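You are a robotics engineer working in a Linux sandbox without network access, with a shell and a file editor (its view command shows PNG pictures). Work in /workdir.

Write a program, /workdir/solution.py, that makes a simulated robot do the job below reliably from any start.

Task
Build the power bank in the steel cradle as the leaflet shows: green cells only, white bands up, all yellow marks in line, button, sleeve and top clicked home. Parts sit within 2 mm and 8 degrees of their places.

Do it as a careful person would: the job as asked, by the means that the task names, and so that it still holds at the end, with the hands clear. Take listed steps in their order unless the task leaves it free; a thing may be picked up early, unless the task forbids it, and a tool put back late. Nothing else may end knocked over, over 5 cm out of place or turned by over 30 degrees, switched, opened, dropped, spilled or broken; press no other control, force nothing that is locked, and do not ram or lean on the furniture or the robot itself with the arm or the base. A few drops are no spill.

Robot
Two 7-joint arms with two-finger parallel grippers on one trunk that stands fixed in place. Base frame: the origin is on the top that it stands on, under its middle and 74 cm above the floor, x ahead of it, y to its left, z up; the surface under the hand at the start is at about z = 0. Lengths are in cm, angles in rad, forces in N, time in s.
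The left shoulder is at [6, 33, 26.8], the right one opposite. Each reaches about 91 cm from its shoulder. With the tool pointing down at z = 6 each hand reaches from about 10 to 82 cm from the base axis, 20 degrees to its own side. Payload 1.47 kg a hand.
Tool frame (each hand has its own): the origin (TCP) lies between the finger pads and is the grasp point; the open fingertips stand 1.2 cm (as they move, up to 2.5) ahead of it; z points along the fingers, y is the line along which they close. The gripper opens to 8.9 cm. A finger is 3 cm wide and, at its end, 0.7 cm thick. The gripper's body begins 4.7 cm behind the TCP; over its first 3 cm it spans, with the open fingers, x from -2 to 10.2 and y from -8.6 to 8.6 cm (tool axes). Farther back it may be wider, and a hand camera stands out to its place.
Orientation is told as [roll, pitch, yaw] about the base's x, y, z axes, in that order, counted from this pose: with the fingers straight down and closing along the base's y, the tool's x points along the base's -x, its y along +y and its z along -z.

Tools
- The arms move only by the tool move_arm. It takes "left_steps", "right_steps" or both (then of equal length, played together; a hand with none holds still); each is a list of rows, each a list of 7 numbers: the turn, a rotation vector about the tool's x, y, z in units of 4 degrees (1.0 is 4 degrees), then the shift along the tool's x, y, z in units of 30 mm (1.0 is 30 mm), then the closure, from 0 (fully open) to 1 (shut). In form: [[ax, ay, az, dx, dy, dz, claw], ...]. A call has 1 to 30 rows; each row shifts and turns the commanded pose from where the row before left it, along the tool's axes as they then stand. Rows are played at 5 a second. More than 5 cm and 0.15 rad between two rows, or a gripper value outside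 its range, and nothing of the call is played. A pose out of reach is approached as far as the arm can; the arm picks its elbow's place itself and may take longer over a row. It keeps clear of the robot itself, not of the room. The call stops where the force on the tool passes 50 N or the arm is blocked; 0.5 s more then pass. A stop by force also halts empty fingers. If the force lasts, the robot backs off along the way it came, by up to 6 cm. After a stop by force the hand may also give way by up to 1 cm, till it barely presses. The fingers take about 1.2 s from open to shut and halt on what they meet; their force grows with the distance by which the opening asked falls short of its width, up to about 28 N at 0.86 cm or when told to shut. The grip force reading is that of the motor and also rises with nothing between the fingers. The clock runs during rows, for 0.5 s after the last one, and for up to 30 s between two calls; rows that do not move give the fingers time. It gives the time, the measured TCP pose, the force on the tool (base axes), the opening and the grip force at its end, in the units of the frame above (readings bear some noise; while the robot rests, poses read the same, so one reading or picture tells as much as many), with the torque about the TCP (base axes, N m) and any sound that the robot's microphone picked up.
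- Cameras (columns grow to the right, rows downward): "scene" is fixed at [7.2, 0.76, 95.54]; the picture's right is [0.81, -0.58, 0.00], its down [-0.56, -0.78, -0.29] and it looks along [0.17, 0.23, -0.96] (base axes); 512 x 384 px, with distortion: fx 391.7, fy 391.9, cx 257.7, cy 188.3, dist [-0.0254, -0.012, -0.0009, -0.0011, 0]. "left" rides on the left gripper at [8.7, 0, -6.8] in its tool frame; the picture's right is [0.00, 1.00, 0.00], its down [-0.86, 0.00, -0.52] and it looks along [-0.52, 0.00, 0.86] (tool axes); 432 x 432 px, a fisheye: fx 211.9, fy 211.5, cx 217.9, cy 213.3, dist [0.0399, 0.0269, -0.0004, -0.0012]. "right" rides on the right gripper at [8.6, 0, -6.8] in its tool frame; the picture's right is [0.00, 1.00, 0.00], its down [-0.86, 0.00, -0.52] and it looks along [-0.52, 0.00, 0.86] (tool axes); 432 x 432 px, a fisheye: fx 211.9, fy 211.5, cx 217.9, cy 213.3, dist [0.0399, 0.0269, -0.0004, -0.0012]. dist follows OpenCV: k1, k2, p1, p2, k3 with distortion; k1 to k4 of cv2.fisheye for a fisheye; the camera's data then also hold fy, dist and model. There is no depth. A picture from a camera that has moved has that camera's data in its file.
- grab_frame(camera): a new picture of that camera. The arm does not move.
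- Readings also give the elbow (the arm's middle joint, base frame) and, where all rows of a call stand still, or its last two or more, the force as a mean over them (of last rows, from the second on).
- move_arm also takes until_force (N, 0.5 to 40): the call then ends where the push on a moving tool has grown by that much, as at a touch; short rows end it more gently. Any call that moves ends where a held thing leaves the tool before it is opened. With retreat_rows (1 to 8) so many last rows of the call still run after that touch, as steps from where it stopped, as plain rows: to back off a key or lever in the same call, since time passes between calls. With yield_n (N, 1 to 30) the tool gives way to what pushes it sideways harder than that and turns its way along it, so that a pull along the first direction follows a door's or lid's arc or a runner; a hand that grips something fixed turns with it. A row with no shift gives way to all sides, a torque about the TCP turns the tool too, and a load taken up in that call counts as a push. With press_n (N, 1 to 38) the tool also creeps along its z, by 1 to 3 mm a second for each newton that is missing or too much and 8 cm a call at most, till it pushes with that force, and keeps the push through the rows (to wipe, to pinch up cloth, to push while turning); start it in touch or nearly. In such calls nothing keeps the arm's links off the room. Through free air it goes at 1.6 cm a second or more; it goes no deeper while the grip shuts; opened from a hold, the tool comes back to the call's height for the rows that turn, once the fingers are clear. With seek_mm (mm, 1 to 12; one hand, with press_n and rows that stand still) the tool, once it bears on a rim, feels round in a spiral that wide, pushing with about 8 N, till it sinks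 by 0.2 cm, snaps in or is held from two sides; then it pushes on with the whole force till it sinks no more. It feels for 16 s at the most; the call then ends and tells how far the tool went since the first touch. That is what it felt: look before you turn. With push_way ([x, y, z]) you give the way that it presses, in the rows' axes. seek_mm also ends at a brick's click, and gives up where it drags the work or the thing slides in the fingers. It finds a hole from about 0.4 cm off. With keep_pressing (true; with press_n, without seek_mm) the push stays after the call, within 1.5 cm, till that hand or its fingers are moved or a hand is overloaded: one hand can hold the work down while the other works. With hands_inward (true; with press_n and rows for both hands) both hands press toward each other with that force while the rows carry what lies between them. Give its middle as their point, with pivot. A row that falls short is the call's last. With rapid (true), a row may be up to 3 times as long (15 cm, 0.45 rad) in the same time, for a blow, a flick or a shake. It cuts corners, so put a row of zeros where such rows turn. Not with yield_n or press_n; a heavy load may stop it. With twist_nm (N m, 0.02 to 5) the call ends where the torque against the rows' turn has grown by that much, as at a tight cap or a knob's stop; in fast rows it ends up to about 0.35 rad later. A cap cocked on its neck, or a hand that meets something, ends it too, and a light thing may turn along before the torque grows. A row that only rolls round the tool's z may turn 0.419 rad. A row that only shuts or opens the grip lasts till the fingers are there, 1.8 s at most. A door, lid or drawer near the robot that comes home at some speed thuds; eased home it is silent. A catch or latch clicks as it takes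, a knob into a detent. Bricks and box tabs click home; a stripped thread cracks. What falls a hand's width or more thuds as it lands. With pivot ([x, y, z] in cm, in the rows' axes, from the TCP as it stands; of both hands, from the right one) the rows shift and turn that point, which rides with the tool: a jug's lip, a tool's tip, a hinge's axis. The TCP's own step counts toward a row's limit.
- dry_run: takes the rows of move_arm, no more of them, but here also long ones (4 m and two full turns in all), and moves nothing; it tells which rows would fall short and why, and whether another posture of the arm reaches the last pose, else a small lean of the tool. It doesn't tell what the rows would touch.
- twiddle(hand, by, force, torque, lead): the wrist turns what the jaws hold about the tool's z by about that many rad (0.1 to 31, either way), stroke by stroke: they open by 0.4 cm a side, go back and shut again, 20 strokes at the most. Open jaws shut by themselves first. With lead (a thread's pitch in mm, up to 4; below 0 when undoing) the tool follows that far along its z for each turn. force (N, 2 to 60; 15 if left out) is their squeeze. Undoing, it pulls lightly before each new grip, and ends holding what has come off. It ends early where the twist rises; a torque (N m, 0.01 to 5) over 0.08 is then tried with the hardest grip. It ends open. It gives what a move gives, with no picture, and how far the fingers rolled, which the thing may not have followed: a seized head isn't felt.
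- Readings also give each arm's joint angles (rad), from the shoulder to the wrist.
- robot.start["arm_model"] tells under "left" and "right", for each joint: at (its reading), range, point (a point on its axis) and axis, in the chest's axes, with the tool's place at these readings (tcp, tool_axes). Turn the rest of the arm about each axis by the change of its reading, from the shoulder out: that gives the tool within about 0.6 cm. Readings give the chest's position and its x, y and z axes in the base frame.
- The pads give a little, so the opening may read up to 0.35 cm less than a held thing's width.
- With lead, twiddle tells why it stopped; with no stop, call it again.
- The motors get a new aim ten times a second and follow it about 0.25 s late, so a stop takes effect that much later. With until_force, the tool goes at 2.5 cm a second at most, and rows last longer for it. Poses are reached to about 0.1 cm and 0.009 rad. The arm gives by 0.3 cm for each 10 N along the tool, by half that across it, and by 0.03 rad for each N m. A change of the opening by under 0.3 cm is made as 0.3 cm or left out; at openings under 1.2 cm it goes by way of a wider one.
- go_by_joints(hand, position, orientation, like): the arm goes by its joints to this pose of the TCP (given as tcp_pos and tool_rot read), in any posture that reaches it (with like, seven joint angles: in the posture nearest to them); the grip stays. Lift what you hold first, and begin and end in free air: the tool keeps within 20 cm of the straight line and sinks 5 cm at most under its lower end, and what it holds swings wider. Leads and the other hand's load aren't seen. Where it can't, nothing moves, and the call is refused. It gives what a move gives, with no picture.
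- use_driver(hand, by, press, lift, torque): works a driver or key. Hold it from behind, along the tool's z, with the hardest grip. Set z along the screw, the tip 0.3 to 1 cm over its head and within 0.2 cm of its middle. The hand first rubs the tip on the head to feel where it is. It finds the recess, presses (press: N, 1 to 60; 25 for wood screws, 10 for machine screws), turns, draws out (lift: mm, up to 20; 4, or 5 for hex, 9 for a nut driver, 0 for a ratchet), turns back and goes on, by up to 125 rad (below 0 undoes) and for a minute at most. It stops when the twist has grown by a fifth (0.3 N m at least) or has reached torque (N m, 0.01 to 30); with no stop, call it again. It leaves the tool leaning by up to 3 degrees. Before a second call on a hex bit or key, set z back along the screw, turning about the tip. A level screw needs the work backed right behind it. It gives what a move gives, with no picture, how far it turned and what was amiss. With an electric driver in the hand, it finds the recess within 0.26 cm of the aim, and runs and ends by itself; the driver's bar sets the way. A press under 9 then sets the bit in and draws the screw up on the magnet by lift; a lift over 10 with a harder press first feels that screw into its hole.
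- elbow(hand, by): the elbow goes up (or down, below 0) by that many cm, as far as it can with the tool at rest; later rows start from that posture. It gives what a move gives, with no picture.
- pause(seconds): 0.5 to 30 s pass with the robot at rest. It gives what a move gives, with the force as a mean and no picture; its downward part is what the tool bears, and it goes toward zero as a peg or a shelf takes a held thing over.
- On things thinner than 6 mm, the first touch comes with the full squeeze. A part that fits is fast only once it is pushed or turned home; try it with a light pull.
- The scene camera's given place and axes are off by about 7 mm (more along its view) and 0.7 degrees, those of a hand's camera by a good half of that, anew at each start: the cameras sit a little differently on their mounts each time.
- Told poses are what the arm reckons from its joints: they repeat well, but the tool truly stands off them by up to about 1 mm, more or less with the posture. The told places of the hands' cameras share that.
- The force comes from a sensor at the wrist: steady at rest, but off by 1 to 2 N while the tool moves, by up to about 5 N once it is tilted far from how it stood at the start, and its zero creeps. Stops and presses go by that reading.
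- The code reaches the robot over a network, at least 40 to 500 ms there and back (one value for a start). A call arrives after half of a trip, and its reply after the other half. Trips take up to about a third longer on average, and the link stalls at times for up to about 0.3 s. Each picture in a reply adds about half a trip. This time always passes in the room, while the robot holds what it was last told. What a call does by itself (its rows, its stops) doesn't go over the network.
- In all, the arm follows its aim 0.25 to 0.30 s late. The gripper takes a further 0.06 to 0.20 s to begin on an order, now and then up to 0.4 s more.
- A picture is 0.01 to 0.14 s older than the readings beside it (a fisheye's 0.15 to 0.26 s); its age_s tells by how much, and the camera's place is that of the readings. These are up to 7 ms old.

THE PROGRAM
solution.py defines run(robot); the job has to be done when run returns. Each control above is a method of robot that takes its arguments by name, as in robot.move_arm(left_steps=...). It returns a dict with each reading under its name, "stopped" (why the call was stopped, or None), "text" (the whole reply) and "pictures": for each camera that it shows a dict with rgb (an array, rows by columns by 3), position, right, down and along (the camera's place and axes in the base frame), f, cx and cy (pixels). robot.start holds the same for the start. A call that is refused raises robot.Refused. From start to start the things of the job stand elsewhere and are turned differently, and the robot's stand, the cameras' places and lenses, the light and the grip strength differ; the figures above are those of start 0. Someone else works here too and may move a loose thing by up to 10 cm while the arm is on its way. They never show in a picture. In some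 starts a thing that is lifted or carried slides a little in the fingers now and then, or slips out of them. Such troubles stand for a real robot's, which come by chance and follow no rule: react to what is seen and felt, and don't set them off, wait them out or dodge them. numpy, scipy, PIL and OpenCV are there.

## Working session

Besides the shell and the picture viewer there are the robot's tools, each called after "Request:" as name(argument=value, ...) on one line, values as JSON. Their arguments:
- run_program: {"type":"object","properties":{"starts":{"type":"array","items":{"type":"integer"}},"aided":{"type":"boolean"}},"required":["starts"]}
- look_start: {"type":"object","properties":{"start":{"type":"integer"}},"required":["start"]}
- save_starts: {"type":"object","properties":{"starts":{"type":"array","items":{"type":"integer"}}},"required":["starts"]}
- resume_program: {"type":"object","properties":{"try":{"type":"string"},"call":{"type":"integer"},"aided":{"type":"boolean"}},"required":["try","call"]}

Start 0 reads:
t: 0.0
left_tcp_pos: [27.53, 37.22, 33.17]
left_tool_rot: [-0.002, -0.005, -0.002]
left_ft_force: [0.0, 0.0, 0.0]
left_wrist_torque: [0.0, 0.0, 0.0]
left_opening: 8.88
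left_grip_force: 0.1
left_joint angles: [-0.862, -1.002, 0.358, 2.429, 0.305, 1.677, 2.51]
left_elbow: [-6.9, 15.1, 46.69]
right_tcp_pos: [38.86, 4.75, 34.23]
right_tool_rot: [0.0, 0.0, -0.002]
right_ft_force: [0.0, 0.0, 0.0]
right_wrist_torque: [0.0, 0.0, 0.0]
right_opening: 8.88
right_grip_force: 0.1
right_joint angles: [0.77, 0.079, 0.089, 1.621, -0.007, 1.443, -2.281]
right_elbow: [11.09, -27.48, 55.6]
chest position: [-0.0, -0.01, 26.83]
chest axes: [[1.0, -0.0002, 0.0], [0.0002, 1.0, 0.0], [0.0, 0.0, 1.0]]
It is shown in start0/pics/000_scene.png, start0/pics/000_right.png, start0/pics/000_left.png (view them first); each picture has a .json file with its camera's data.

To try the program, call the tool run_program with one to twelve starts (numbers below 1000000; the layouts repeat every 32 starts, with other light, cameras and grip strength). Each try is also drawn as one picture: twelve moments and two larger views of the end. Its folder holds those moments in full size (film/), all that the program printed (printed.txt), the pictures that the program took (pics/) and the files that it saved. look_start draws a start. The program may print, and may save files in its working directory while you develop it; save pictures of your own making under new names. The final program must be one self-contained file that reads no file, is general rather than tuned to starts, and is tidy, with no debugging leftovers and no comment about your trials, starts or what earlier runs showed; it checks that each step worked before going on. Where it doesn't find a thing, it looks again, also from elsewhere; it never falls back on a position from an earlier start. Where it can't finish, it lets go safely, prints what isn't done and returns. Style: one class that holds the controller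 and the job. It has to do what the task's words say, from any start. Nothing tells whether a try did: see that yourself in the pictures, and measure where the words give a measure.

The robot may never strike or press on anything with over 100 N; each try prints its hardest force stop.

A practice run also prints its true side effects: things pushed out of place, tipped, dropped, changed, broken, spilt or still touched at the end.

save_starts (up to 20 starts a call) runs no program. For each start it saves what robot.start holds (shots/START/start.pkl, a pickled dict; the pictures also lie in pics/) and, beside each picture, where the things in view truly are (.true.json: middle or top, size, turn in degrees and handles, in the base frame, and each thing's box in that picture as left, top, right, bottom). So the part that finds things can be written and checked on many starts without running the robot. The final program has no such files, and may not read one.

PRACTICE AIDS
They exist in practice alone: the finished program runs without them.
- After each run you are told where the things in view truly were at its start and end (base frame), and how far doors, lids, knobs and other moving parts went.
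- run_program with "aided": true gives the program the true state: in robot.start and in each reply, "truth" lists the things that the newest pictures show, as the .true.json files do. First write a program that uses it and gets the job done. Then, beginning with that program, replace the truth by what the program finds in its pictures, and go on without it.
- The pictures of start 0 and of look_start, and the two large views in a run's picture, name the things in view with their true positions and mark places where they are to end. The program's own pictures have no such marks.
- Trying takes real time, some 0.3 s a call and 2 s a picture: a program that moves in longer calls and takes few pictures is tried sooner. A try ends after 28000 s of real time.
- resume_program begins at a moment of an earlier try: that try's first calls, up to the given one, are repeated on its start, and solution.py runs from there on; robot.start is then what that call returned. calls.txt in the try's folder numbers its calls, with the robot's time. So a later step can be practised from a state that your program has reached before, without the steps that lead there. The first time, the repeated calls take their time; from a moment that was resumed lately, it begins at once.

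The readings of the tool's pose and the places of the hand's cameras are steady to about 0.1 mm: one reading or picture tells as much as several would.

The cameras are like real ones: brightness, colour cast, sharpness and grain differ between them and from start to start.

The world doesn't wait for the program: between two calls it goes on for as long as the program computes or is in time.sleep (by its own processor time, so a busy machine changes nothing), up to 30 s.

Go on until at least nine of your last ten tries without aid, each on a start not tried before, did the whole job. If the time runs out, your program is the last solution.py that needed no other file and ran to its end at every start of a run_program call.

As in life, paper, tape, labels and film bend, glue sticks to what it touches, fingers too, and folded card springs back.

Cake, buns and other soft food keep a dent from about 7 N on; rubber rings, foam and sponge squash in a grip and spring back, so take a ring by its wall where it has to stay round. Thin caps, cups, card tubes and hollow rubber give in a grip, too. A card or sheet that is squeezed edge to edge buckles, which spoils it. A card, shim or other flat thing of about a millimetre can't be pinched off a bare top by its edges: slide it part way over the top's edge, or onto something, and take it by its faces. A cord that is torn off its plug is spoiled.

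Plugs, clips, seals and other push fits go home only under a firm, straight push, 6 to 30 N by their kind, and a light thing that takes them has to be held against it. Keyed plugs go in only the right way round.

```bash
cd /workdir; ls -laR . | head -50; cat start0/pics/*.json
```

```text
.:
total 16
drwxr-xr-x  4 agent agent 4096 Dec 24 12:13 .
drwxr-xr-x 22 root  root  4096 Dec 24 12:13 ..
drwxr-xr-x  2 agent agent 4096 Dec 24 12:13 pics
drwxr-xr-x  3 agent agent 4096 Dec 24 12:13 start0

./pics:
total 8
drwxr-xr-x 2 agent agent 4096 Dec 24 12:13 .
drwxr-xr-x 4 agent agent 4096 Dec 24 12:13 ..

./start0:
total 12
drwxr-xr-x 3 agent agent 4096 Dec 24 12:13 .
drwxr-xr-x 4 agent agent 4096 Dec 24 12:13 ..
drwxr-xr-x 2 agent agent 4096 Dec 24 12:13 pics

./start0/pics:
total 796
drwxr-xr-x 2 agent agent   4096 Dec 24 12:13 .
drwxr-xr-x 3 agent agent   4096 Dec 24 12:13 ..
-rw-r--r-- 1 agent agent    270 Jan  1  1970 000_left.json
-rw-r--r-- 1 agent agent 240526 Jan  1  1970 000_left.png
-rw-r--r-- 1 agent agent    269 Jan  1  1970 000_right.json
-rw-r--r-- 1 agent agent 261825 Jan  1  1970 000_right.png
-rw-r--r-- 1 agent agent    272 Jan  1  1970 000_scene.json
-rw-r--r-- 1 agent agent 289457 Jan  1  1970 000_scene.png
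{"position": [18.84, 37.29, 39.9], "right": [0.0031, 1.0, -0.0028], "down": [0.8535, -0.0012, 0.5211], "along": [0.5211, -0.0041, -0.8535], "f": 211.9, "cx": 217.9, "cy": 213.3, "fy": 211.5, "dist": [0.0399, 0.0269, -0.0004, -0.0012], "model": "fisheye", "age_s": 0.164}{"position": [30.19, 4.73, 40.98], "right": [0.0022, 1.0, -0.0009], "down": [0.8562, -0.0013, 0.5167], "along": [0.5167, -0.002, -0.8562], "f": 211.9, "cx": 217.9, "cy": 213.3, "fy": 211.5, "dist": [0.0399, 0.0269, -0.0004, -0.0012], "model": "fisheye", "age_s": 0.202}{"position": [7.2, 0.76, 95.54], "right": [0.8118, -0.5839, 0.0], "down": [-0.5589, -0.7771, -0.2893], "along": [0.1689, 0.2349, -0.9572], "f": 391.7, "cx": 257.7, "cy": 188.3, "fy": 391.9, "dist": [-0.0254, -0.012, -0.0009, -0.0011, 0], "model": "radial", "age_s": 0.015}
```

View /workdir/start0/pics/000_scene.png

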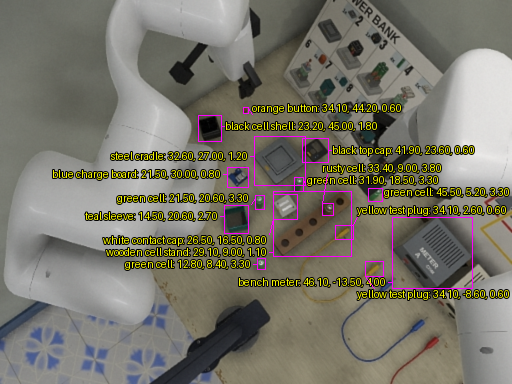

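View /workdir/start0/pics/000_right.png

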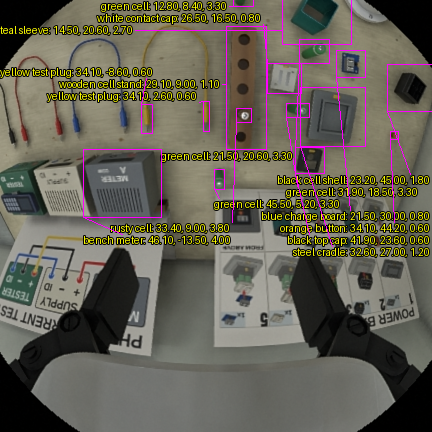

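View /workdir/start0/pics/000_left.png

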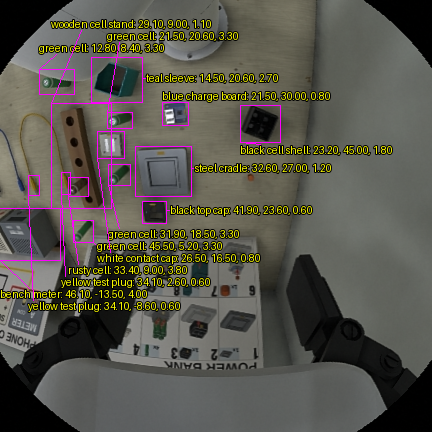

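Request:
save_starts(starts=[0,1,2,3,4,5,6,7,8,9,10,11,12,13,14,15])

```text
shots/0: start.pkl, pics/000_scene.true.json, pics/000_right.true.json, pics/000_left.true.json
shots/1: start.pkl, pics/000_scene.true.json, pics/000_right.true.json, pics/000_left.true.json
shots/2: start.pkl, pics/000_scene.true.json, pics/000_right.true.json, pics/000_left.true.json
shots/3: start.pkl, pics/000_scene.true.json, pics/000_right.true.json, pics/000_left.true.json
shots/4: start.pkl, pics/000_scene.true.json, pics/000_right.true.json, pics/000_left.true.json
shots/5: start.pkl, pics/000_scene.true.json, pics/000_right.true.json, pics/000_left.true.json
shots/6: start.pkl, pics/000_scene.true.json, pics/000_right.true.json, pics/000_left.true.json
shots/7: start.pkl, pics/000_scene.true.json, pics/000_right.true.json, pics/000_left.true.json
shots/8: start.pkl, pics/000_scene.true.json, pics/000_right.true.json, pics/000_left.true.json
shots/9: start.pkl, pics/000_scene.true.json, pics/000_right.true.json, pics/000_left.true.json
shots/10: start.pkl, pics/000_scene.true.json, pics/000_right.true.json, pics/000_left.true.json
shots/11: start.pkl, pics/000_scene.true.json, pics/000_right.true.json, pics/000_left.true.json
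shots/12: start.pkl, pics/000_scene.true.json, pics/000_right.true.json, pics/000_left.true.json
shots/13: start.pkl, pics/000_scene.true.json, pics/000_right.true.json, pics/000_left.true.json
shots/14: start.pkl, pics/000_scene.true.json, pics/000_right.true.json, pics/000_left.true.json
shots/15: start.pkl, pics/000_scene.true.json, pics/000_right.true.json, pics/000_left.true.json
```

```bash
cd /workdir; nproc; free -g; python3 -c "import cv2, scipy, numpy, sys; print(cv2.__version__, scipy.__version__, numpy.__version__, sys.version)"; pip list 2>/dev/null | head -50
```

```text
2
               total        used        free      shared  buff/cache   available
Mem:               3           0           3           0           0           3
Swap:              0           0           0
4.12.0 1.16.1 2.3.5 3.13.15 (main, Aug  5 2026, 12:25:43) [GCC 15.3.0]
```

```bash
cd /workdir; ls shots/0 shots/0/pics; cat shots/0/pics/000_scene.true.json; echo; python3 -c "
import pickle
d=pickle.load(open('shots/0/start.pkl','rb'))
for k,v in d.items():
    if k=='pictures':
        for c,p in v.items(): print(c,{a:(b.shape if hasattr(b,'shape') and a=='rgb' else b) for a,b in p.items()})
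    else: print(k,':',v)
"
```

```text
shots/0:
pics
start.pkl

shots/0/pics:
000_left.json
000_left.png
000_left.true.json
000_right.json
000_right.png
000_right.true.json
000_scene.json
000_scene.png
000_scene.true.json
{"time_s": 0.0, "things": [{"name": "black cell shell", "centre": [23.2, 45.0, 1.8], "size": [5.0, 5.0, 3.6], "yaw": 160.0, "tilt": 0, "foot_top_z": [0.0, 3.6], "box": [198, 115, 221, 141]}, {"name": "green cell", "centre": [31.9, 18.5, 3.3], "size": [1.8, 1.8, 6.5], "yaw": -103.0, "tilt": 0, "foot_top_z": [0.0, 6.5], "box": [294, 177, 303, 191]}, {"name": "green cell", "centre": [12.8, 8.4, 3.3], "size": [1.8, 1.8, 6.5], "yaw": 173.0, "tilt": 0, "foot_top_z": [0.0, 6.5], "box": [257, 258, 265, 269]}, {"name": "green cell", "centre": [45.5, 5.2, 3.3], "size": [1.8, 1.8, 6.5], "yaw": 73.0, "tilt": 0, "foot_top_z": [0.0, 6.5], "box": [368, 188, 382, 201]}, {"name": "green cell", "centre": [21.5, 20.6, 3.3], "size": [1.8, 1.8, 6.5], "yaw": -174.0, "tilt": 0, "foot_top_z": [0.0, 6.5], "box": [255, 195, 264, 209]}, {"name": "white contact cap", "centre": [26.5, 16.5, 0.8], "size": [4.5, 4.5, 1.6], "yaw": -95.0, "tilt": 0, "foot_top_z": [0.0, 1.6], "box": [273, 194, 297, 219]}, {"name": "blue charge board", "centre": [21.5, 30.0, 0.8], "size": [3.8, 3.8, 1.5], "yaw": -176.0, "tilt": 0, "foot_top_z": [0.0, 1.5], "box": [227, 167, 248, 187]}, {"name": "orange button", "centre": [34.1, 44.2, 0.6], "size": [1.2, 1.2, 1.1], "yaw": -165.0, "tilt": 0, "foot_top_z": [0.0, 1.1], "box": [243, 107, 248, 113]}, {"name": "teal sleeve", "centre": [14.5, 20.6, 2.7], "size": [5.0, 5.0, 5.4], "yaw": 66.0, "tilt": 0, "foot_top_z": [0.0, 5.4], "box": [224, 205, 248, 233]}, {"name": "black top cap", "centre": [41.9, 23.6, 0.6], "size": [5.0, 5.0, 1.1], "yaw": -91.0, "tilt": 0,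 "foot_top_z": [0.0, 1.1], "box": [302, 138, 328, 162]}, {"name": "rusty cell", "centre": [33.4, 9.0, 3.8], "size": [1.8, 1.8, 6.5], "yaw": -90.0, "tilt": 0, "foot_top_z": [0.5, 7.0], "box": [322, 203, 333, 215]}, {"name": "steel cradle", "centre": [32.6, 27.0, 1.2], "size": [9.6, 9.6, 2.4], "yaw": -90.0, "tilt": 0, "foot_top_z": [0.0, 2.4], "box": [254, 136, 305, 185]}, {"name": "yellow test plug", "centre": [34.1, 2.6, 0.6], "size": [1.1, 1.1, 5.3], "yaw": -90.0, "tilt": 90, "foot_top_z": [0.0, 1.1], "box": [335, 225, 353, 239]}, {"name": "wooden cell stand", "centre": [29.1, 9.0, 1.1], "size": [4.0, 21.6, 2.2], "yaw": -90.0, "tilt": 0, "foot_top_z": [0.0, 2.2], "box": [273, 191, 351, 256]}, {"name": "bench meter", "centre": [46.1, -13.5, 4.0], "size": [11.6, 11.0, 8.0], "yaw": -90.0, "tilt": 0, "foot_top_z": [0.0, 8.0], "box": [392, 217, 472, 288]}, {"name": "yellow test plug", "centre": [34.1, -8.6, 0.6], "size": [1.1, 1.1, 5.3], "yaw": -90.0, "tilt": 90, "foot_top_z": [0.0, 1.1], "box": [365, 261, 383, 276]}]}
stopped : None
text : t: 0.0
left_tcp_pos: [27.53, 37.22, 33.17]
left_tool_rot: [-0.002, -0.005, -0.002]
left_ft_force: [0.0, 0.0, 0.0]
left_wrist_torque: [0.0, 0.0, 0.0]
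left_opening: 8.88
left_grip_force: 0.1
left_joint angles: [-0.862, -1.002, 0.358, 2.429, 0.305, 1.677, 2.51]
left_elbow: [-6.9, 15.1, 46.69]
right_tcp_pos: [38.86, 4.75, 34.23]
right_tool_rot: [0.0, 0.0, -0.002]
right_ft_force: [0.0, 0.0, 0.0]
right_wrist_torque: [0.0, 0.0, 0.0]
right_opening: 8.88
right_grip_force: 0.1
right_joint angles: [0.77, 0.079, 0.089, 1.621, -0.007, 1.443, -2.281]
right_elbow: [11.09, -27.48, 55.6]
chest position: [-0.0, -0.01, 26.83]
chest axes: [[1.0, -0.0002, 0.0], [0.0002, 1.0, 0.0], [0.0, 0.0, 1.0]]
t : 0.0
left_tcp_pos : [27.53, 37.22, 33.17]
left_tool_rot : [-0.002, -0.005, -0.002]
left_ft_force : [0.0, 0.0, 0.0]
left_wrist_torque : [0.0, 0.0, 0.0]
left_opening : 8.88
left_grip_force : 0.1
left_joint angles : [-0.862, -1.002, 0.358, 2.429, 0.305, 1.677, 2.51]
left_elbow : [-6.9, 15.1, 46.69]
right_tcp_pos : [38.86, 4.75, 34.23]
right_tool_rot : [0.0, 0.0, -0.002]
right_ft_force : [0.0, 0.0, 0.0]
right_wrist_torque : [0.0, 0.0, 0.0]
right_opening : 8.88
right_grip_force : 0.1
right_joint angles : [0.77, 0.079, 0.089, 1.621, -0.007, 1.443, -2.281]
right_elbow : [11.09, -27.48, 55.6]
chest position : [-0.0, -0.01, 26.83]
chest axes : [[1.0, -0.0002, 0.0], [0.0002, 1.0, 0.0], [0.0, 0.0, 1.0]]
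scene {'position': array([ 7.2 ,  0.76, 95.54]), 'right': array([ 0.8118, -0.5839,  0.    ]), 'down': array([-0.5589, -0.7771, -0.2893]), 'along': array([ 0.1689,  0.2349, -0.9572]), 'f': 391.7, 'cx': 257.7, 'cy': 188.3, 'fy': 391.9, 'dist': array([-0.0254, -0.012 , -0.0009, -0.0011,  0.    ]), 'model': 'radial', 'age_s': 0.015, 'rgb': (384, 512, 3)}
right {'position': array([30.19,  4.73, 40.98]), 'right': array([ 2.2e-03,  1.0e+00, -9.0e-04]), 'down': array([ 0.8562, -0.0013,  0.5167]), 'along': array([ 0.5167, -0.002 , -0.8562]), 'f': 211.9, 'cx': 217.9, 'cy': 213.3, 'fy': 211.5, 'dist': array([ 0.0399,  0.0269, -0.0004, -0.0012]), 'model': 'fisheye', 'age_s': 0.202, 'rgb': (432, 432, 3)}
left {'position': array([18.84, 37.29, 39.9 ]), 'right': array([ 0.0031,  1.    , -0.0028]), 'down': array([ 0.8535, -0.0012,  0.5211]), 'along': array([ 0.5211, -0.0041, -0.8535]), 'f': 211.9, 'cx': 217.9, 'cy': 213.3, 'fy': 211.5, 'dist': array([ 0.0399,  0.0269, -0.0004, -0.0012]), 'model': 'fisheye', 'age_s': 0.164, 'rgb': (432, 432, 3)}
arm_model : {'left': {'at': [-0.86307, -1.00269, 0.35709, 2.4288, 0.30561, 1.67761, 2.50891], 'range': [[-3.05433, 3.05433], [-2.02458, 2.05949], [-3.05433, 3.05433], [-0.05236, 3.15905], [-3.05433, 3.05433], [-1.65806, 3.10669], [-3.05433, 3.05433]], 'point': [[6.0, 33.0, 0.0], [6.0, 33.0, 0.0], [-10.06, 14.24, 15.77], [-6.94, 15.05, 19.92], [21.25, 32.8, 31.02], [21.25, 32.8, 31.02], [27.44, 37.26, 21.34]], 'axis': [[0.0, 0.0, -1.0], [-0.7598, 0.6502, 0.0], [0.548, 0.6404, -0.5381], [-0.5895, 0.7521, 0.2947], [-0.8027, -0.5863, -0.1093], [-0.5895, 0.8078, -0.0046], [-0.005, 0.002, 1.0]], 'slides': [False, False, False, False, False, False, False], 'tcp': [27.51, 37.23, 6.36], 'tool_axes': [[-1.0, 0.0022, -0.005], [0.0022, 1.0, -0.002], [0.005,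 -0.002, -1.0]]}, 'right': {'at': [0.76899, 0.07784, 0.08971, 1.62159, -0.00681, 1.44304, -2.28115], 'range': [[-3.05433, 3.05433], [-2.02458, 2.05949], [-3.05433, 3.05433], [-0.05236, 3.15905], [-3.05433, 3.05433], [-1.65806, 3.10669], [-3.05433, 3.05433]], 'point': [[6.0, -33.0, 0.0], [6.0, -33.0, 0.0], [7.64, -31.42, 29.21], [11.06, -27.45, 28.81], [33.92, -1.01, 32.11], [33.92, -1.01, 32.11], [38.88, 4.75, 22.4]], 'axis': [[0.0, 0.0, 1.0], [-0.6954, 0.7186, 0.0], [0.0559, 0.0541, 0.997], [-0.7568, 0.6536, 0.007], [0.6476, 0.7512, -0.128], [-0.7574, 0.6529, 0.0002], [-0.0005, -0.0003, -1.0]], 'slides': [False, False, False, False, False, False, False], 'tcp': [38.87, 4.74, 7.43], 'tool_axes': [[-1.0, 0.0011, 0.0005], [0.0011, 1.0, -0.0003], [-0.0005, -0.0003, -1.0]]}}
```

Request:
save_starts(starts=[16,17,18,19,20,21,22,23,24,25,26,27,28,29,30,31])

```text
shots/16: start.pkl, pics/000_scene.true.json, pics/000_right.true.json, pics/000_left.true.json
shots/17: start.pkl, pics/000_scene.true.json, pics/000_right.true.json, pics/000_left.true.json
shots/18: start.pkl, pics/000_scene.true.json, pics/000_right.true.json, pics/000_left.true.json
shots/19: start.pkl, pics/000_scene.true.json, pics/000_right.true.json, pics/000_left.true.json
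shots/20: start.pkl, pics/000_scene.true.json, pics/000_right.true.json, pics/000_left.true.json
shots/21: start.pkl, pics/000_scene.true.json, pics/000_right.true.json, pics/000_left.true.json
shots/22: start.pkl, pics/000_scene.true.json, pics/000_right.true.json, pics/000_left.true.json
shots/23: start.pkl, pics/000_scene.true.json, pics/000_right.true.json, pics/000_left.true.json
shots/24: start.pkl, pics/000_scene.true.json, pics/000_right.true.json, pics/000_left.true.json
shots/25: start.pkl, pics/000_scene.true.json, pics/000_right.true.json, pics/000_left.true.json
shots/26: start.pkl, pics/000_scene.true.json, pics/000_right.true.json, pics/000_left.true.json
shots/27: start.pkl, pics/000_scene.true.json, pics/000_right.true.json, pics/000_left.true.json
shots/28: start.pkl, pics/000_scene.true.json, pics/000_right.true.json, pics/000_left.true.json
shots/29: start.pkl, pics/000_scene.true.json, pics/000_right.true.json, pics/000_left.true.json
shots/30: start.pkl, pics/000_scene.true.json, pics/000_right.true.json, pics/000_left.true.json
shots/31: start.pkl, pics/000_scene.true.json, pics/000_right.true.json, pics/000_left.true.json
```

```bash
cd /workdir; mkdir -p v; cat > mont.py <<'EOF'
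import pickle, cv2, numpy as np, sys
def load(s): return pickle.load(open(f'shots/{s}/start.pkl','rb'))
for name,rng in (('a',range(0,12)),('b',range(12,24)),('c',range(24,32))):
    ims=[]
    for s in rng:
        im=load(s)['pictures']['scene']['rgb'].copy()
        cv2.putText(im,str(s),(5,25),0,1,(255,255,0),2)
        ims.append(im)
    while len(ims)%4: ims.append(np.zeros_like(ims[0]))
    m=np.vstack([np.hstack(ims[i:i+4]) for i in range(0,len(ims),4)])
    cv2.imwrite(f'v/scene_{name}.png',m[...,::-1])
d=load(0)
im=d['pictures']['scene']['rgb']
cv2.imwrite('v/s0.png',cv2.resize(im[0:290,180:460],None,fx=4,fy=4,interpolation=cv2.INTER_CUBIC)[...,::-1])
EOF
python3 mont.py
python3 - <<'EOF'
import json,pickle
for s in range(32):
    th={}
    for c in ('scene','left','right'):
        for t in json.load(open(f'/workdir/shots/{s}/pics/000_{c}.true.json'))['things']:
            th[(t['name'],tuple(t['centre']))]=t
    d=pickle.load(open(f'/workdir/shots/{s}/start.pkl','rb'))
    print(s,d['left_tcp_pos'],d['right_tcp_pos'],d['pictures']['scene']['position'])
    if s<6:
      for k in sorted(th): print('   ',k,th[k]['yaw'],th[k]['tilt'],th[k]['size'])
EOF
```

```text
0 [27.53, 37.22, 33.17] [38.86, 4.75, 34.23] [ 7.2   0.76 95.54]
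    ('bench meter', (46.1, -13.5, 4.0)) -90.0 0 [11.6, 11.0, 8.0]
    ('black cell shell', (23.2, 45.0, 1.8)) 160.0 0 [5.0, 5.0, 3.6]
    ('black top cap', (41.9, 23.6, 0.6)) -91.0 0 [5.0, 5.0, 1.1]
    ('blue charge board', (21.5, 30.0, 0.8)) -176.0 0 [3.8, 3.8, 1.5]
    ('green cell', (12.8, 8.4, 3.3)) 173.0 0 [1.8, 1.8, 6.5]
    ('green cell', (21.5, 20.6, 3.3)) -174.0 0 [1.8, 1.8, 6.5]
    ('green cell', (31.9, 18.5, 3.3)) -103.0 0 [1.8, 1.8, 6.5]
    ('green cell', (45.5, 5.2, 3.3)) 73.0 0 [1.8, 1.8, 6.5]
    ('orange button', (34.1, 44.2, 0.6)) -165.0 0 [1.2, 1.2, 1.1]
    ('rusty cell', (33.4, 9.0, 3.8)) -90.0 0 [1.8, 1.8, 6.5]
    ('steel cradle', (32.6, 27.0, 1.2)) -90.0 0 [9.6, 9.6, 2.4]
    ('teal sleeve', (14.5, 20.6, 2.7)) 66.0 0 [5.0, 5.0, 5.4]
    ('white contact cap', (26.5, 16.5, 0.8)) -95.0 0 [4.5, 4.5, 1.6]
    ('wooden cell stand', (29.1, 9.0, 1.1)) -90.0 0 [4.0, 21.6, 2.2]
    ('yellow test plug', (34.1, -8.6, 0.6)) -90.0 90 [1.1, 1.1, 5.3]
    ('yellow test plug', (34.1, 2.6, 0.6)) -90.0 90 [1.1, 1.1, 5.3]
1 [37.41, 49.05, 30.85] [32.69, -33.0, 30.84] [ -0.2   23.7  113.24]
    ('bench meter', (37.2, -6.8, 4.0)) -135.0 0 [11.6, 11.0, 8.0]
    ('bench supply', (27.6, -16.3, 4.0)) -135.0 0 [11.6, 11.0, 8.0]
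    ('black cell shell', (41.9, 46.0, 1.8)) 92.0 0 [5.0, 5.0, 3.6]
    ('black top cap', (71.0, 42.9, 0.6)) 111.0 0 [5.0, 5.0, 1.1]
    ('blue charge board', (39.1, 32.9, 0.8)) -72.0 0 [3.8, 3.8, 1.5]
    ('green cell', (48.1, 40.2, 3.3)) 129.0 0 [1.8, 1.8, 6.5]
    ('green cell', (49.8, 26.6, 3.3)) 129.0 0 [1.8, 1.8, 6.5]
    ('green cell', (54.4, 44.5, 3.3)) 40.0 0 [1.8, 1.8, 6.5]
    ('green cell', (58.0, 21.0, 3.3)) -137.0 0 [1.8, 1.8, 6.5]
    ('orange button', (49.3, 44.6, 0.6)) -9.0 0 [1.2, 1.2, 1.1]
    ('phone tester', (18.1, -25.9, 4.7)) -135.0 0 [11.6, 11.0, 9.3]
    ('steel cradle', (56.3, 31.4, 1.2)) -135.0 0 [9.6, 9.6, 2.4]
    ('teal sleeve', (56.7, 51.6, 2.7)) 134.0 0 [5.0, 5.0, 5.4]
    ('white contact cap', (68.9, 27.9, 0.8)) -46.0 0 [4.5, 4.5, 1.6]
    ('wiring chart', (38.9, -27.6, 14.0)) -135.0 0 [42.0, 15.5, 27.9]
    ('wooden cell stand', (41.1, 21.1, 1.1)) -135.0 0 [4.0, 21.6, 2.2]
2 [30.3, 42.26, 26.26] [46.11, 4.17, 34.12] [ 2.64  4.74 96.55]
    ('bench meter', (46.1, -13.5, 4.0)) -90.0 0 [11.6, 11.0, 8.0]
    ('black cell shell', (15.5, 22.7, 1.8)) 28.0 0 [5.0, 5.0, 3.6]
    ('black top cap', (3.3, 12.5, 0.6)) -59.0 0 [5.0, 5.0, 1.1]
    ('blue charge board', (32.1, 47.0, 0.8)) 44.0 0 [3.8, 3.8, 1.5]
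    ('green cell', (23.2, 18.4, 3.3)) -70.0 0 [1.8, 1.8, 6.5]
    ('green cell', (25.0, 43.7, 3.3)) 0.0 0 [1.8, 1.8, 6.5]
    ('green cell', (35.7, 35.5, 3.3)) 7.0 0 [1.8, 1.8, 6.5]
    ('green cell', (42.3, 43.8, 3.3)) 121.0 0 [1.8, 1.8, 6.5]
    ('orange button', (38.7, 43.1, 0.6)) -84.0 0 [1.2, 1.2, 1.1]
    ('power bank leaflet', (57.5, 27.0, 13.3)) -90.0 0 [42.0, 19.3, 26.5]
    ('rusty cell', (33.4, 9.0, 3.8)) -90.0 0 [1.8, 1.8, 6.5]
    ('steel cradle', (32.6, 27.0, 1.2)) -90.0 0 [9.6, 9.6, 2.4]
    ('teal sleeve', (22.4, 34.8, 2.7)) -107.0 0 [5.0, 5.0, 5.4]
    ('white contact cap', (32.6, 16.2, 0.8)) -173.0 0 [4.5, 4.5, 1.6]
    ('wooden cell stand', (29.1, 9.0, 1.1)) -90.0 0 [4.0, 21.6, 2.2]
    ('yellow test plug', (34.1, 2.6, 0.6)) -90.0 90 [1.1, 1.1, 5.3]
3 [42.51, 50.41, 33.15] [32.71, -33.01, 33.22] [-8.4   2.02 79.32]
    ('bench meter', (37.2, -6.8, 4.0)) -135.0 0 [11.6, 11.0, 8.0]
    ('bench supply', (27.6, -16.3, 4.0)) -135.0 0 [11.6, 11.0, 8.0]
    ('black cell shell', (38.3, 43.2, 1.8)) -5.0 0 [5.0, 5.0, 3.6]
    ('black top cap', (53.2, 20.4, 0.6)) 119.0 0 [5.0, 5.0, 1.1]
    ('blue charge board', (47.3, 46.2, 0.8)) -57.0 0 [3.8, 3.8, 1.5]
    ('green cell', (43.0, 51.8, 3.3)) 87.0 0 [1.8, 1.8, 6.5]
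    ('green cell', (43.9, 27.1, 3.3)) 71.0 0 [1.8, 1.8, 6.5]
    ('green cell', (61.0, 42.4, 3.3)) 169.0 0 [1.8, 1.8, 6.5]
    ('green cell', (67.7, 30.2, 3.3)) -140.0 0 [1.8, 1.8, 6.5]
    ('orange button', (55.5, 50.3, 0.6)) -104.0 0 [1.2, 1.2, 1.1]
    ('phone tester', (18.1, -25.9, 4.7)) -135.0 0 [11.6, 11.0, 9.3]
    ('red test plug', (17.5, -9.6, 0.6)) -135.0 90 [1.1, 1.1, 5.3]
    ('steel cradle', (56.3, 31.4, 1.2)) -135.0 0 [9.6, 9.6, 2.4]
    ('teal sleeve', (42.8, 35.1, 2.7)) -112.0 0 [5.0, 5.0, 5.4]
    ('white contact cap', (72.3, 36.5, 0.8)) -30.0 0 [4.5, 4.5, 1.6]
    ('wiring chart', (38.9, -27.6, 14.0)) -135.0 0 [42.0, 15.5, 27.9]
4 [44.39, 46.24, 29.84] [32.75, -32.93, 29.87] [-54.03 -10.88  54.16]
    ('bench meter', (37.2, -6.8, 4.0)) -135.0 0 [11.6, 11.0, 8.0]
    ('bench supply', (27.6, -16.3, 4.0)) -135.0 0 [11.6, 11.0, 8.0]
    ('black cell shell', (41.5, 49.1, 1.8)) 36.0 0 [5.0, 5.0, 3.6]
    ('black top cap', (66.8, 34.2, 0.6)) 118.0 0 [5.0, 5.0, 1.1]
    ('blue charge board', (47.1, 43.1, 0.8)) 144.0 0 [3.8, 3.8, 1.5]
    ('green cell', (49.9, 21.4, 3.3)) -127.0 0 [1.8, 1.8, 6.5]
    ('green cell', (50.7, 37.2, 3.3)) 166.0 0 [1.8, 1.8, 6.5]
    ('green cell', (53.7, 15.7, 3.3)) -119.0 0 [1.8, 1.8, 6.5]
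    ('green cell', (63.2, 43.3, 3.3)) -50.0 0 [1.8, 1.8, 6.5]
    ('orange button', (48.5, 26.3, 0.6)) -62.0 0 [1.2, 1.2, 1.1]
    ('phone tester', (18.1, -25.9, 4.7)) -135.0 0 [11.6, 11.0, 9.3]
    ('steel cradle', (56.3, 31.4, 1.2)) -135.0 0 [9.6, 9.6, 2.4]
    ('teal sleeve', (72.8, 41.3, 2.7)) 145.0 0 [5.0, 5.0, 5.4]
    ('white contact cap', (30.9, 32.8, 0.8)) -61.0 0 [4.5, 4.5, 1.6]
    ('wiring chart', (38.9, -27.6, 14.0)) -135.0 0 [42.0, 15.5, 27.9]
    ('wooden cell stand', (41.1, 21.1, 1.1)) -135.0 0 [4.0, 21.6, 2.2]
5 [32.05, 40.99, 30.76] [45.62, 7.66, 25.91] [-9.0000e-02  3.5500e+00  1.0036e+02]
    ('bench meter', (46.1, -13.5, 4.0)) -90.0 0 [11.6, 11.0, 8.0]
    ('black cell shell', (35.7, 44.7, 1.8)) 85.0 0 [5.0, 5.0, 3.6]
    ('black top cap', (21.8, 17.4, 0.6)) -71.0 0 [5.0, 5.0, 1.1]
    ('blue charge board', (5.0, 16.1, 0.8)) 100.0 0 [3.8, 3.8, 1.5]
    ('green cell', (31.3, 14.4, 3.3)) 26.0 0 [1.8, 1.8, 6.5]
    ('green cell', (35.2, 14.4, 3.3)) 15.0 0 [1.8, 1.8, 6.5]
    ('green cell', (42.3, 23.4, 3.3)) 102.0 0 [1.8, 1.8, 6.5]
    ('green cell', (47.8, 6.3, 3.3)) 100.0 0 [1.8, 1.8, 6.5]
    ('orange button', (28.9, 40.0, 0.6)) -111.0 0 [1.2, 1.2, 1.1]
    ('power bank leaflet', (57.6, 30.2, 13.3)) -88.0 0 [42.0, 19.3, 26.5]
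    ('rusty cell', (33.4, 9.0, 3.8)) -90.0 0 [1.8, 1.8, 6.5]
    ('teal sleeve', (21.1, 37.5, 2.7)) 100.0 0 [5.0, 5.0, 5.4]
    ('white contact cap', (40.7, 37.6, 0.8)) -1.0 0 [4.5, 4.5, 1.6]
    ('wooden cell stand', (29.1, 9.0, 1.1)) -90.0 0 [4.0, 21.6, 2.2]
    ('yellow test plug', (34.1, -8.6, 0.6)) -90.0 90 [1.1, 1.1, 5.3]
    ('yellow test plug', (34.1, 2.6, 0.6)) -90.0 90 [1.1, 1.1, 5.3]
6 [6.59, 62.35, 34.98] [38.48, 7.6, 34.86] [  2.52  26.92 102.33]
7 [39.5, 48.9, 34.96] [32.71, -32.95, 34.99] [-169.48  -55.83   89.81]
8 [35.4, 39.98, 34.98] [38.95, 4.03, 31.42] [-0.89 -3.66 98.72]
9 [38.07, 51.94, 24.15] [31.91, -26.4, 24.16] [ -0.42  19.79 111.2 ]
10 [33.72, 47.64, 24.35] [31.86, -26.41, 24.35] [ 29.72  79.25 138.71]
11 [37.48, 44.17, 31.67] [32.7, -33.03, 31.69] [ 44.15  61.68 111.52]
12 [6.63, 62.38, 31.96] [39.06, 2.97, 31.75] [  3.29  57.06 100.18]
13 [31.12, 42.31, 34.78] [45.56, 8.13, 26.73] [-71.05 -60.87 118.49]
14 [39.36, 50.52, 27.32] [31.91, -26.36, 27.33] [ 32.68  64.89 107.74]
15 [37.8, 42.35, 30.8] [32.74, -32.97, 30.78] [-56.5   -4.07  52.45]
16 [39.87, 52.51, 27.41] [31.85, -26.36, 27.39] [ 21.91  41.62 114.29]
17 [6.62, 62.37, 26.95] [46.12, 3.65, 27.18] [  7.78  49.73 102.36]
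18 [39.6, 51.96, 33.06] [45.78, 6.91, 26.06] [  8.19 -23.79  83.11]
19 [27.68, 40.4, 24.29] [31.9, -26.37, 24.33] [ 22.42  52.18 109.12]
20 [15.26, 60.89, 31.6] [46.26, 2.04, 24.15] [-29.96 -63.68  79.36]
21 [26.31, 38.09, 27.2] [46.28, 1.0, 25.31] [ 9.69 16.14 98.61]
22 [40.3, 41.78, 32.62] [32.75, -33.06, 32.62] [ 33.28  73.68 147.19]
23 [6.69, 62.38, 34.31] [38.75, 5.3, 31.1] [ 5.44 43.01 99.92]
24 [35.26, 40.12, 35.0] [38.86, 4.88, 29.13] [ 5.66  2.24 98.78]
25 [37.31, 52.02, 34.46] [32.72, -33.04, 34.47] [-9.42  5.56 80.36]
26 [34.95, 52.88, 29.69] [32.7, -32.98, 29.72] [ 16.78  37.89 118.04]
27 [38.72, 51.1, 28.1] [31.87, -26.37, 28.09] [ -0.22  52.53 147.18]
28 [37.49, 54.6, 35.0] [32.69, -32.99, 35.0] [ 43.05  59.45 110.33]
29 [36.21, 52.85, 35.0] [32.7, -32.99, 34.99] [-8.24  2.97 79.91]
30 [27.65, 37.1, 26.97] [46.25, 0.44, 30.78] [-16.07 -34.9   63.69]
31 [6.63, 62.36, 28.83] [46.22, 2.02, 33.65] [  0.19  34.9  103.92]
```

View /workdir/v/scene_a.png

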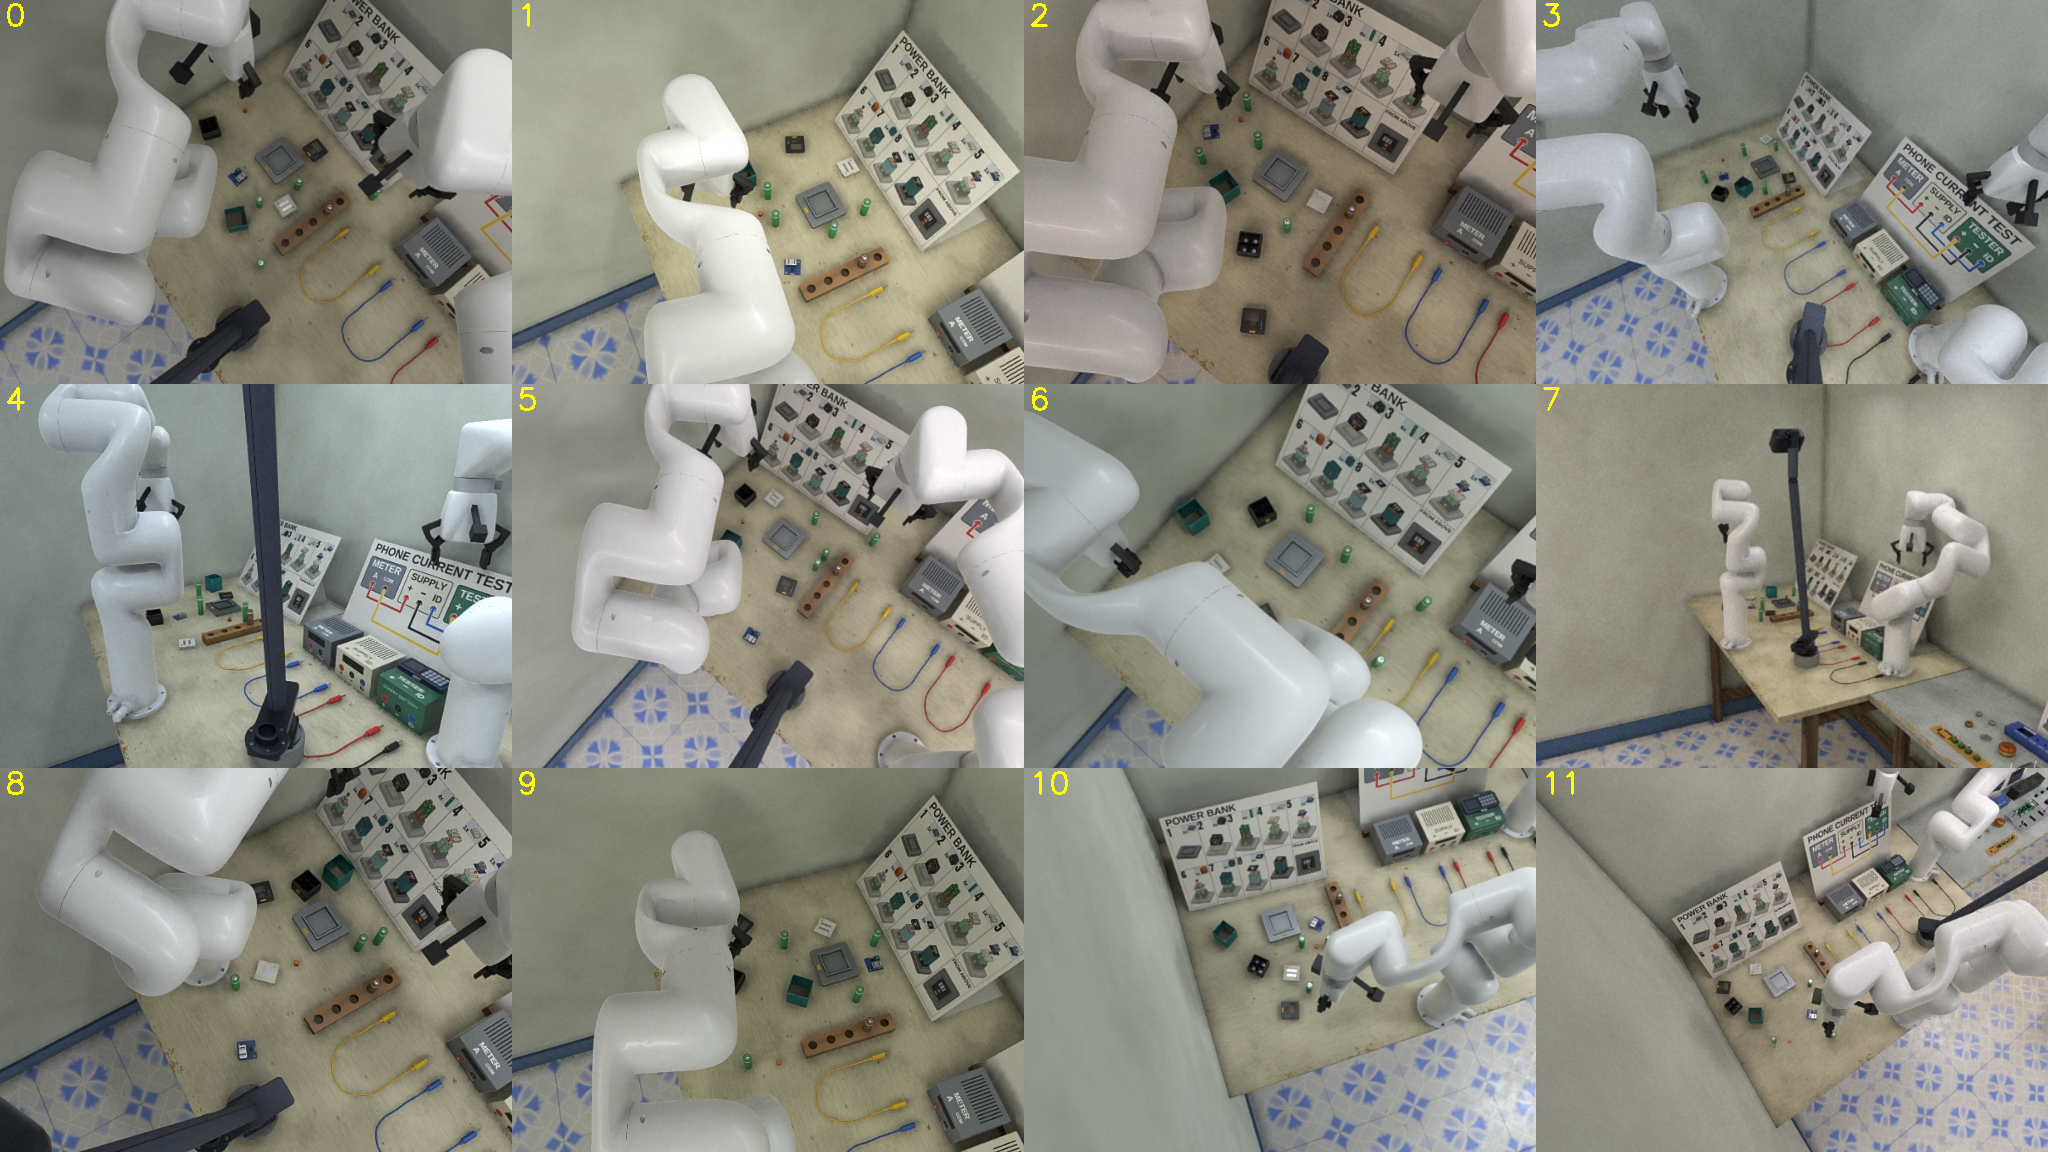

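View /workdir/v/s0.png

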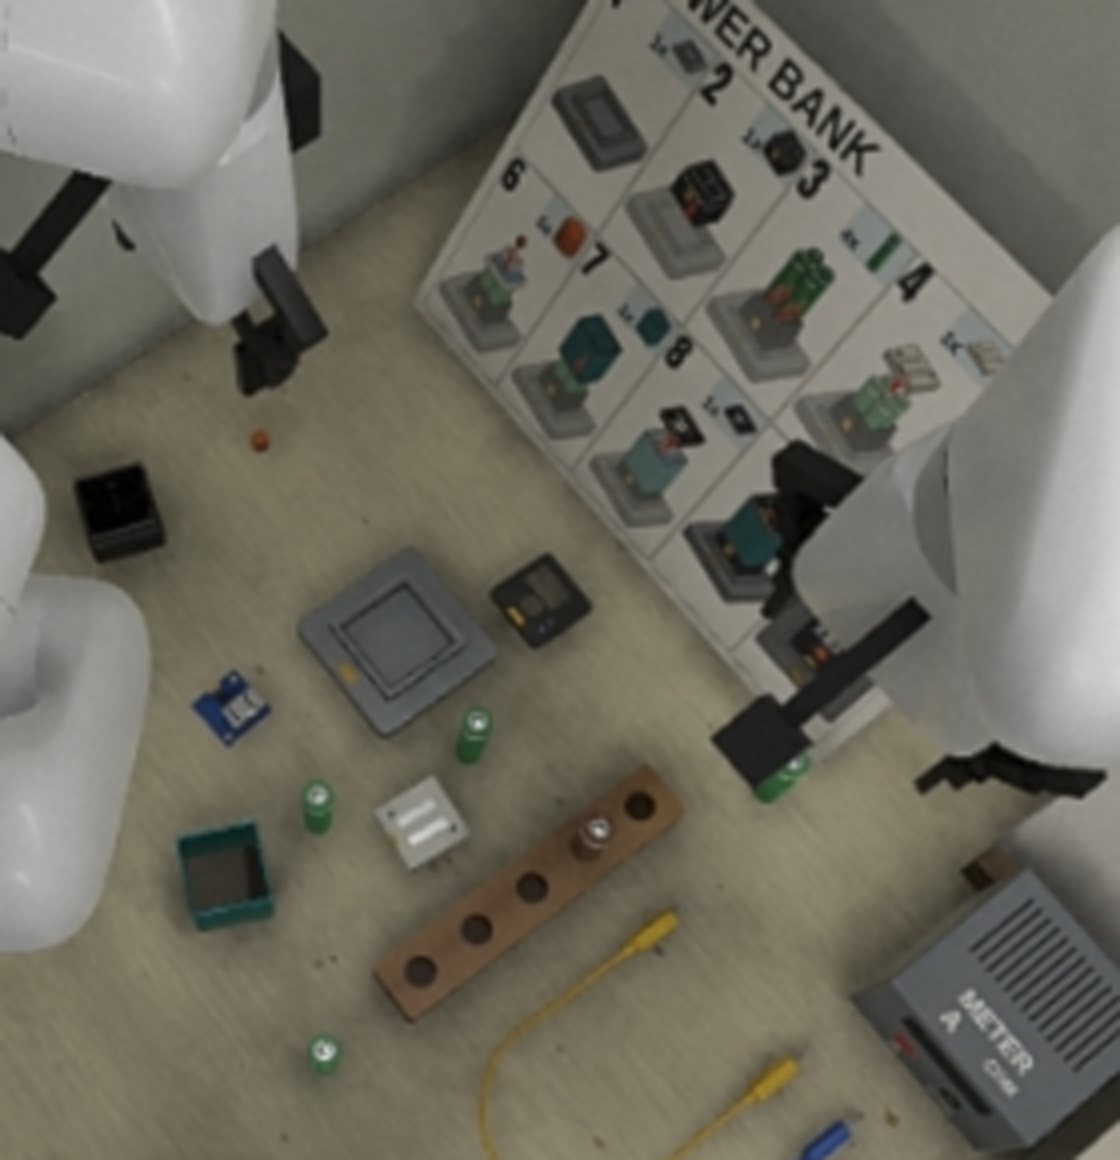

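```bash
cd /workdir; cat > lay.py <<'EOF'
import json,pickle,numpy as np,cv2
def things(s):
    th={}
    for c in ('scene','left','right'):
        for t in json.load(open(f'/workdir/shots/{s}/pics/000_{c}.true.json'))['things']:
            th[(t['name'],tuple(t['centre']))]=t
    return [th[k] for k in sorted(th)]
if __name__=='__main__':
  col={'black cell shell':(0,0,0),'black top cap':(90,90,90),'blue charge board':(255,0,0),'green cell':(0,180,0),'orange button':(0,120,255),'steel cradle':(160,140,140),'teal sleeve':(150,150,0),'white contact cap':(200,200,255),'wooden cell stand':(40,80,140),'rusty cell':(0,0,150)}
  ims=[]
  for s in range(32):
    im=np.full((400,400,3),255,np.uint8)
    P=lambda x,y:(int((70-y)*4),int((90-x)*4))
    T=things(s)
    names=[t['name'] for t in T]
    for t in T:
        a=np.radians(t['yaw']);R=np.array([[np.cos(a),-np.sin(a)],[np.sin(a),np.cos(a)]])
        h=np.array(t['size'][:2])/2
        pts=[P(*(np.array(t['centre'][:2])+R@(h*k))) for k in ((1,1),(1,-1),(-1,-1),(-1,1))]
        if t['name'] in col: cv2.fillPoly(im,[np.array(pts)],col[t['name']])
        else: cv2.polylines(im,[np.array(pts)],True,(200,0,200))
    cv2.circle(im,P(6,33),int(6.3*4),(0,0,255),1);cv2.circle(im,P(6,-33),int(6.3*4),(0,0,255),1);cv2.circle(im,P(0,0),20,(0,0,0),1)
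    d=pickle.load(open(f'shots/{s}/start.pkl','rb'))
    cv2.drawMarker(im,P(*d['left_tcp_pos'][:2]),(0,0,255));cv2.drawMarker(im,P(*d['right_tcp_pos'][:2]),(255,0,0))
    cv2.putText(im,str(s),(5,25),0,1,(0,0,0),2); cv2.rectangle(im,(0,0),(399,399),(0,0,0))
    ims.append(im)
    cr=[t for t in T if t['name']=='steel cradle']; lf=[t for t in T if 'leaflet' in t['name']]
    print(s,[(t['centre'],t['yaw']) for t in cr+lf],names.count('green cell'),[n for n in col if n not in names],[ (t['name'],t['tilt']) for t in T if t['name'] in col and t['tilt']!=0], [(t['centre'],t['yaw']) for t in T if 'rusty' in t['name']])
  for k in range(2):
    m=np.vstack([np.hstack(ims[i:i+4]) for i in range(16*k,16*k+16,4)])
    cv2.imwrite(f'v/lay{k}.png',m)
EOF
python3 lay.py
```

```text
0 [([32.6, 27.0, 1.2], -90.0)] 4 [] [] [([33.4, 9.0, 3.8], -90.0)]
1 [([56.3, 31.4, 1.2], -135.0)] 4 ['rusty cell'] [] []
2 [([32.6, 27.0, 1.2], -90.0), ([57.5, 27.0, 13.3], -90.0)] 4 [] [] [([33.4, 9.0, 3.8], -90.0)]
3 [([56.3, 31.4, 1.2], -135.0)] 4 ['wooden cell stand', 'rusty cell'] [] []
4 [([56.3, 31.4, 1.2], -135.0)] 4 ['rusty cell'] [] []
5 [([57.6, 30.2, 13.3], -88.0)] 4 ['steel cradle'] [] [([33.4, 9.0, 3.8], -90.0)]
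6 [] 4 ['steel cradle', 'wooden cell stand', 'rusty cell'] [] []
7 [([56.3, 31.4, 1.2], -135.0)] 4 ['orange button'] [] [([44.1, 18.1, 3.8], -135.0)]
8 [([56.9, 32.1, 13.3], -91.0)] 4 ['steel cradle'] [] [([33.4, 9.0, 3.8], -90.0)]
9 [] 4 ['steel cradle', 'wooden cell stand', 'rusty cell'] [] []
10 [] 4 ['steel cradle', 'wooden cell stand', 'rusty cell'] [] []
11 [([56.3, 31.4, 1.2], -135.0)] 4 ['rusty cell'] [] []
12 [] 4 ['steel cradle', 'wooden cell stand', 'rusty cell'] [] []
13 [([32.6, 27.0, 1.2], -90.0), ([57.5, 27.0, 13.3], -90.0)] 3 [] [] [([33.4, 9.0, 3.8], -90.0)]
14 [] 4 ['steel cradle', 'wooden cell stand', 'rusty cell'] [] []
15 [([56.3, 31.4, 1.2], -135.0)] 4 [] [] [([44.1, 18.1, 3.8], -135.0)]
16 [] 4 ['steel cradle', 'wooden cell stand', 'rusty cell'] [] []
17 [] 4 ['steel cradle', 'wooden cell stand', 'rusty cell'] [] []
18 [] 4 ['steel cradle'] [] [([33.4, 19.0, 3.8], -90.0)]
19 [] 4 ['steel cradle', 'rusty cell'] [] []
20 [] 4 ['steel cradle', 'wooden cell stand', 'rusty cell'] [] []
21 [([32.6, 27.0, 1.2], -90.0), ([58.0, 21.5, 13.3], -90.0)] 4 ['wooden cell stand'] [] [([33.4, 9.0, 3.8], -90.0)]
22 [([56.3, 31.4, 1.2], -135.0)] 4 [] [] [([44.1, 18.1, 3.8], -135.0)]
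23 [] 4 ['steel cradle', 'wooden cell stand', 'rusty cell'] [] []Traceback (most recent call last):
  File "/workdir/lay.py", line 17, in <module>
    a=np.radians(t['yaw']);R=np.array([[np.cos(a),-np.sin(a)],[np.sin(a),np.cos(a)]])
                 ~^^^^^^^
KeyError: 'yaw'
```

View /workdir/v/lay0.png

```text
The path /workdir/v/lay0.png does not exist. Please provide a valid path.
```

View /workdir/v/lay1.png

```text
The path /workdir/v/lay1.png does not exist. Please provide a valid path.
```

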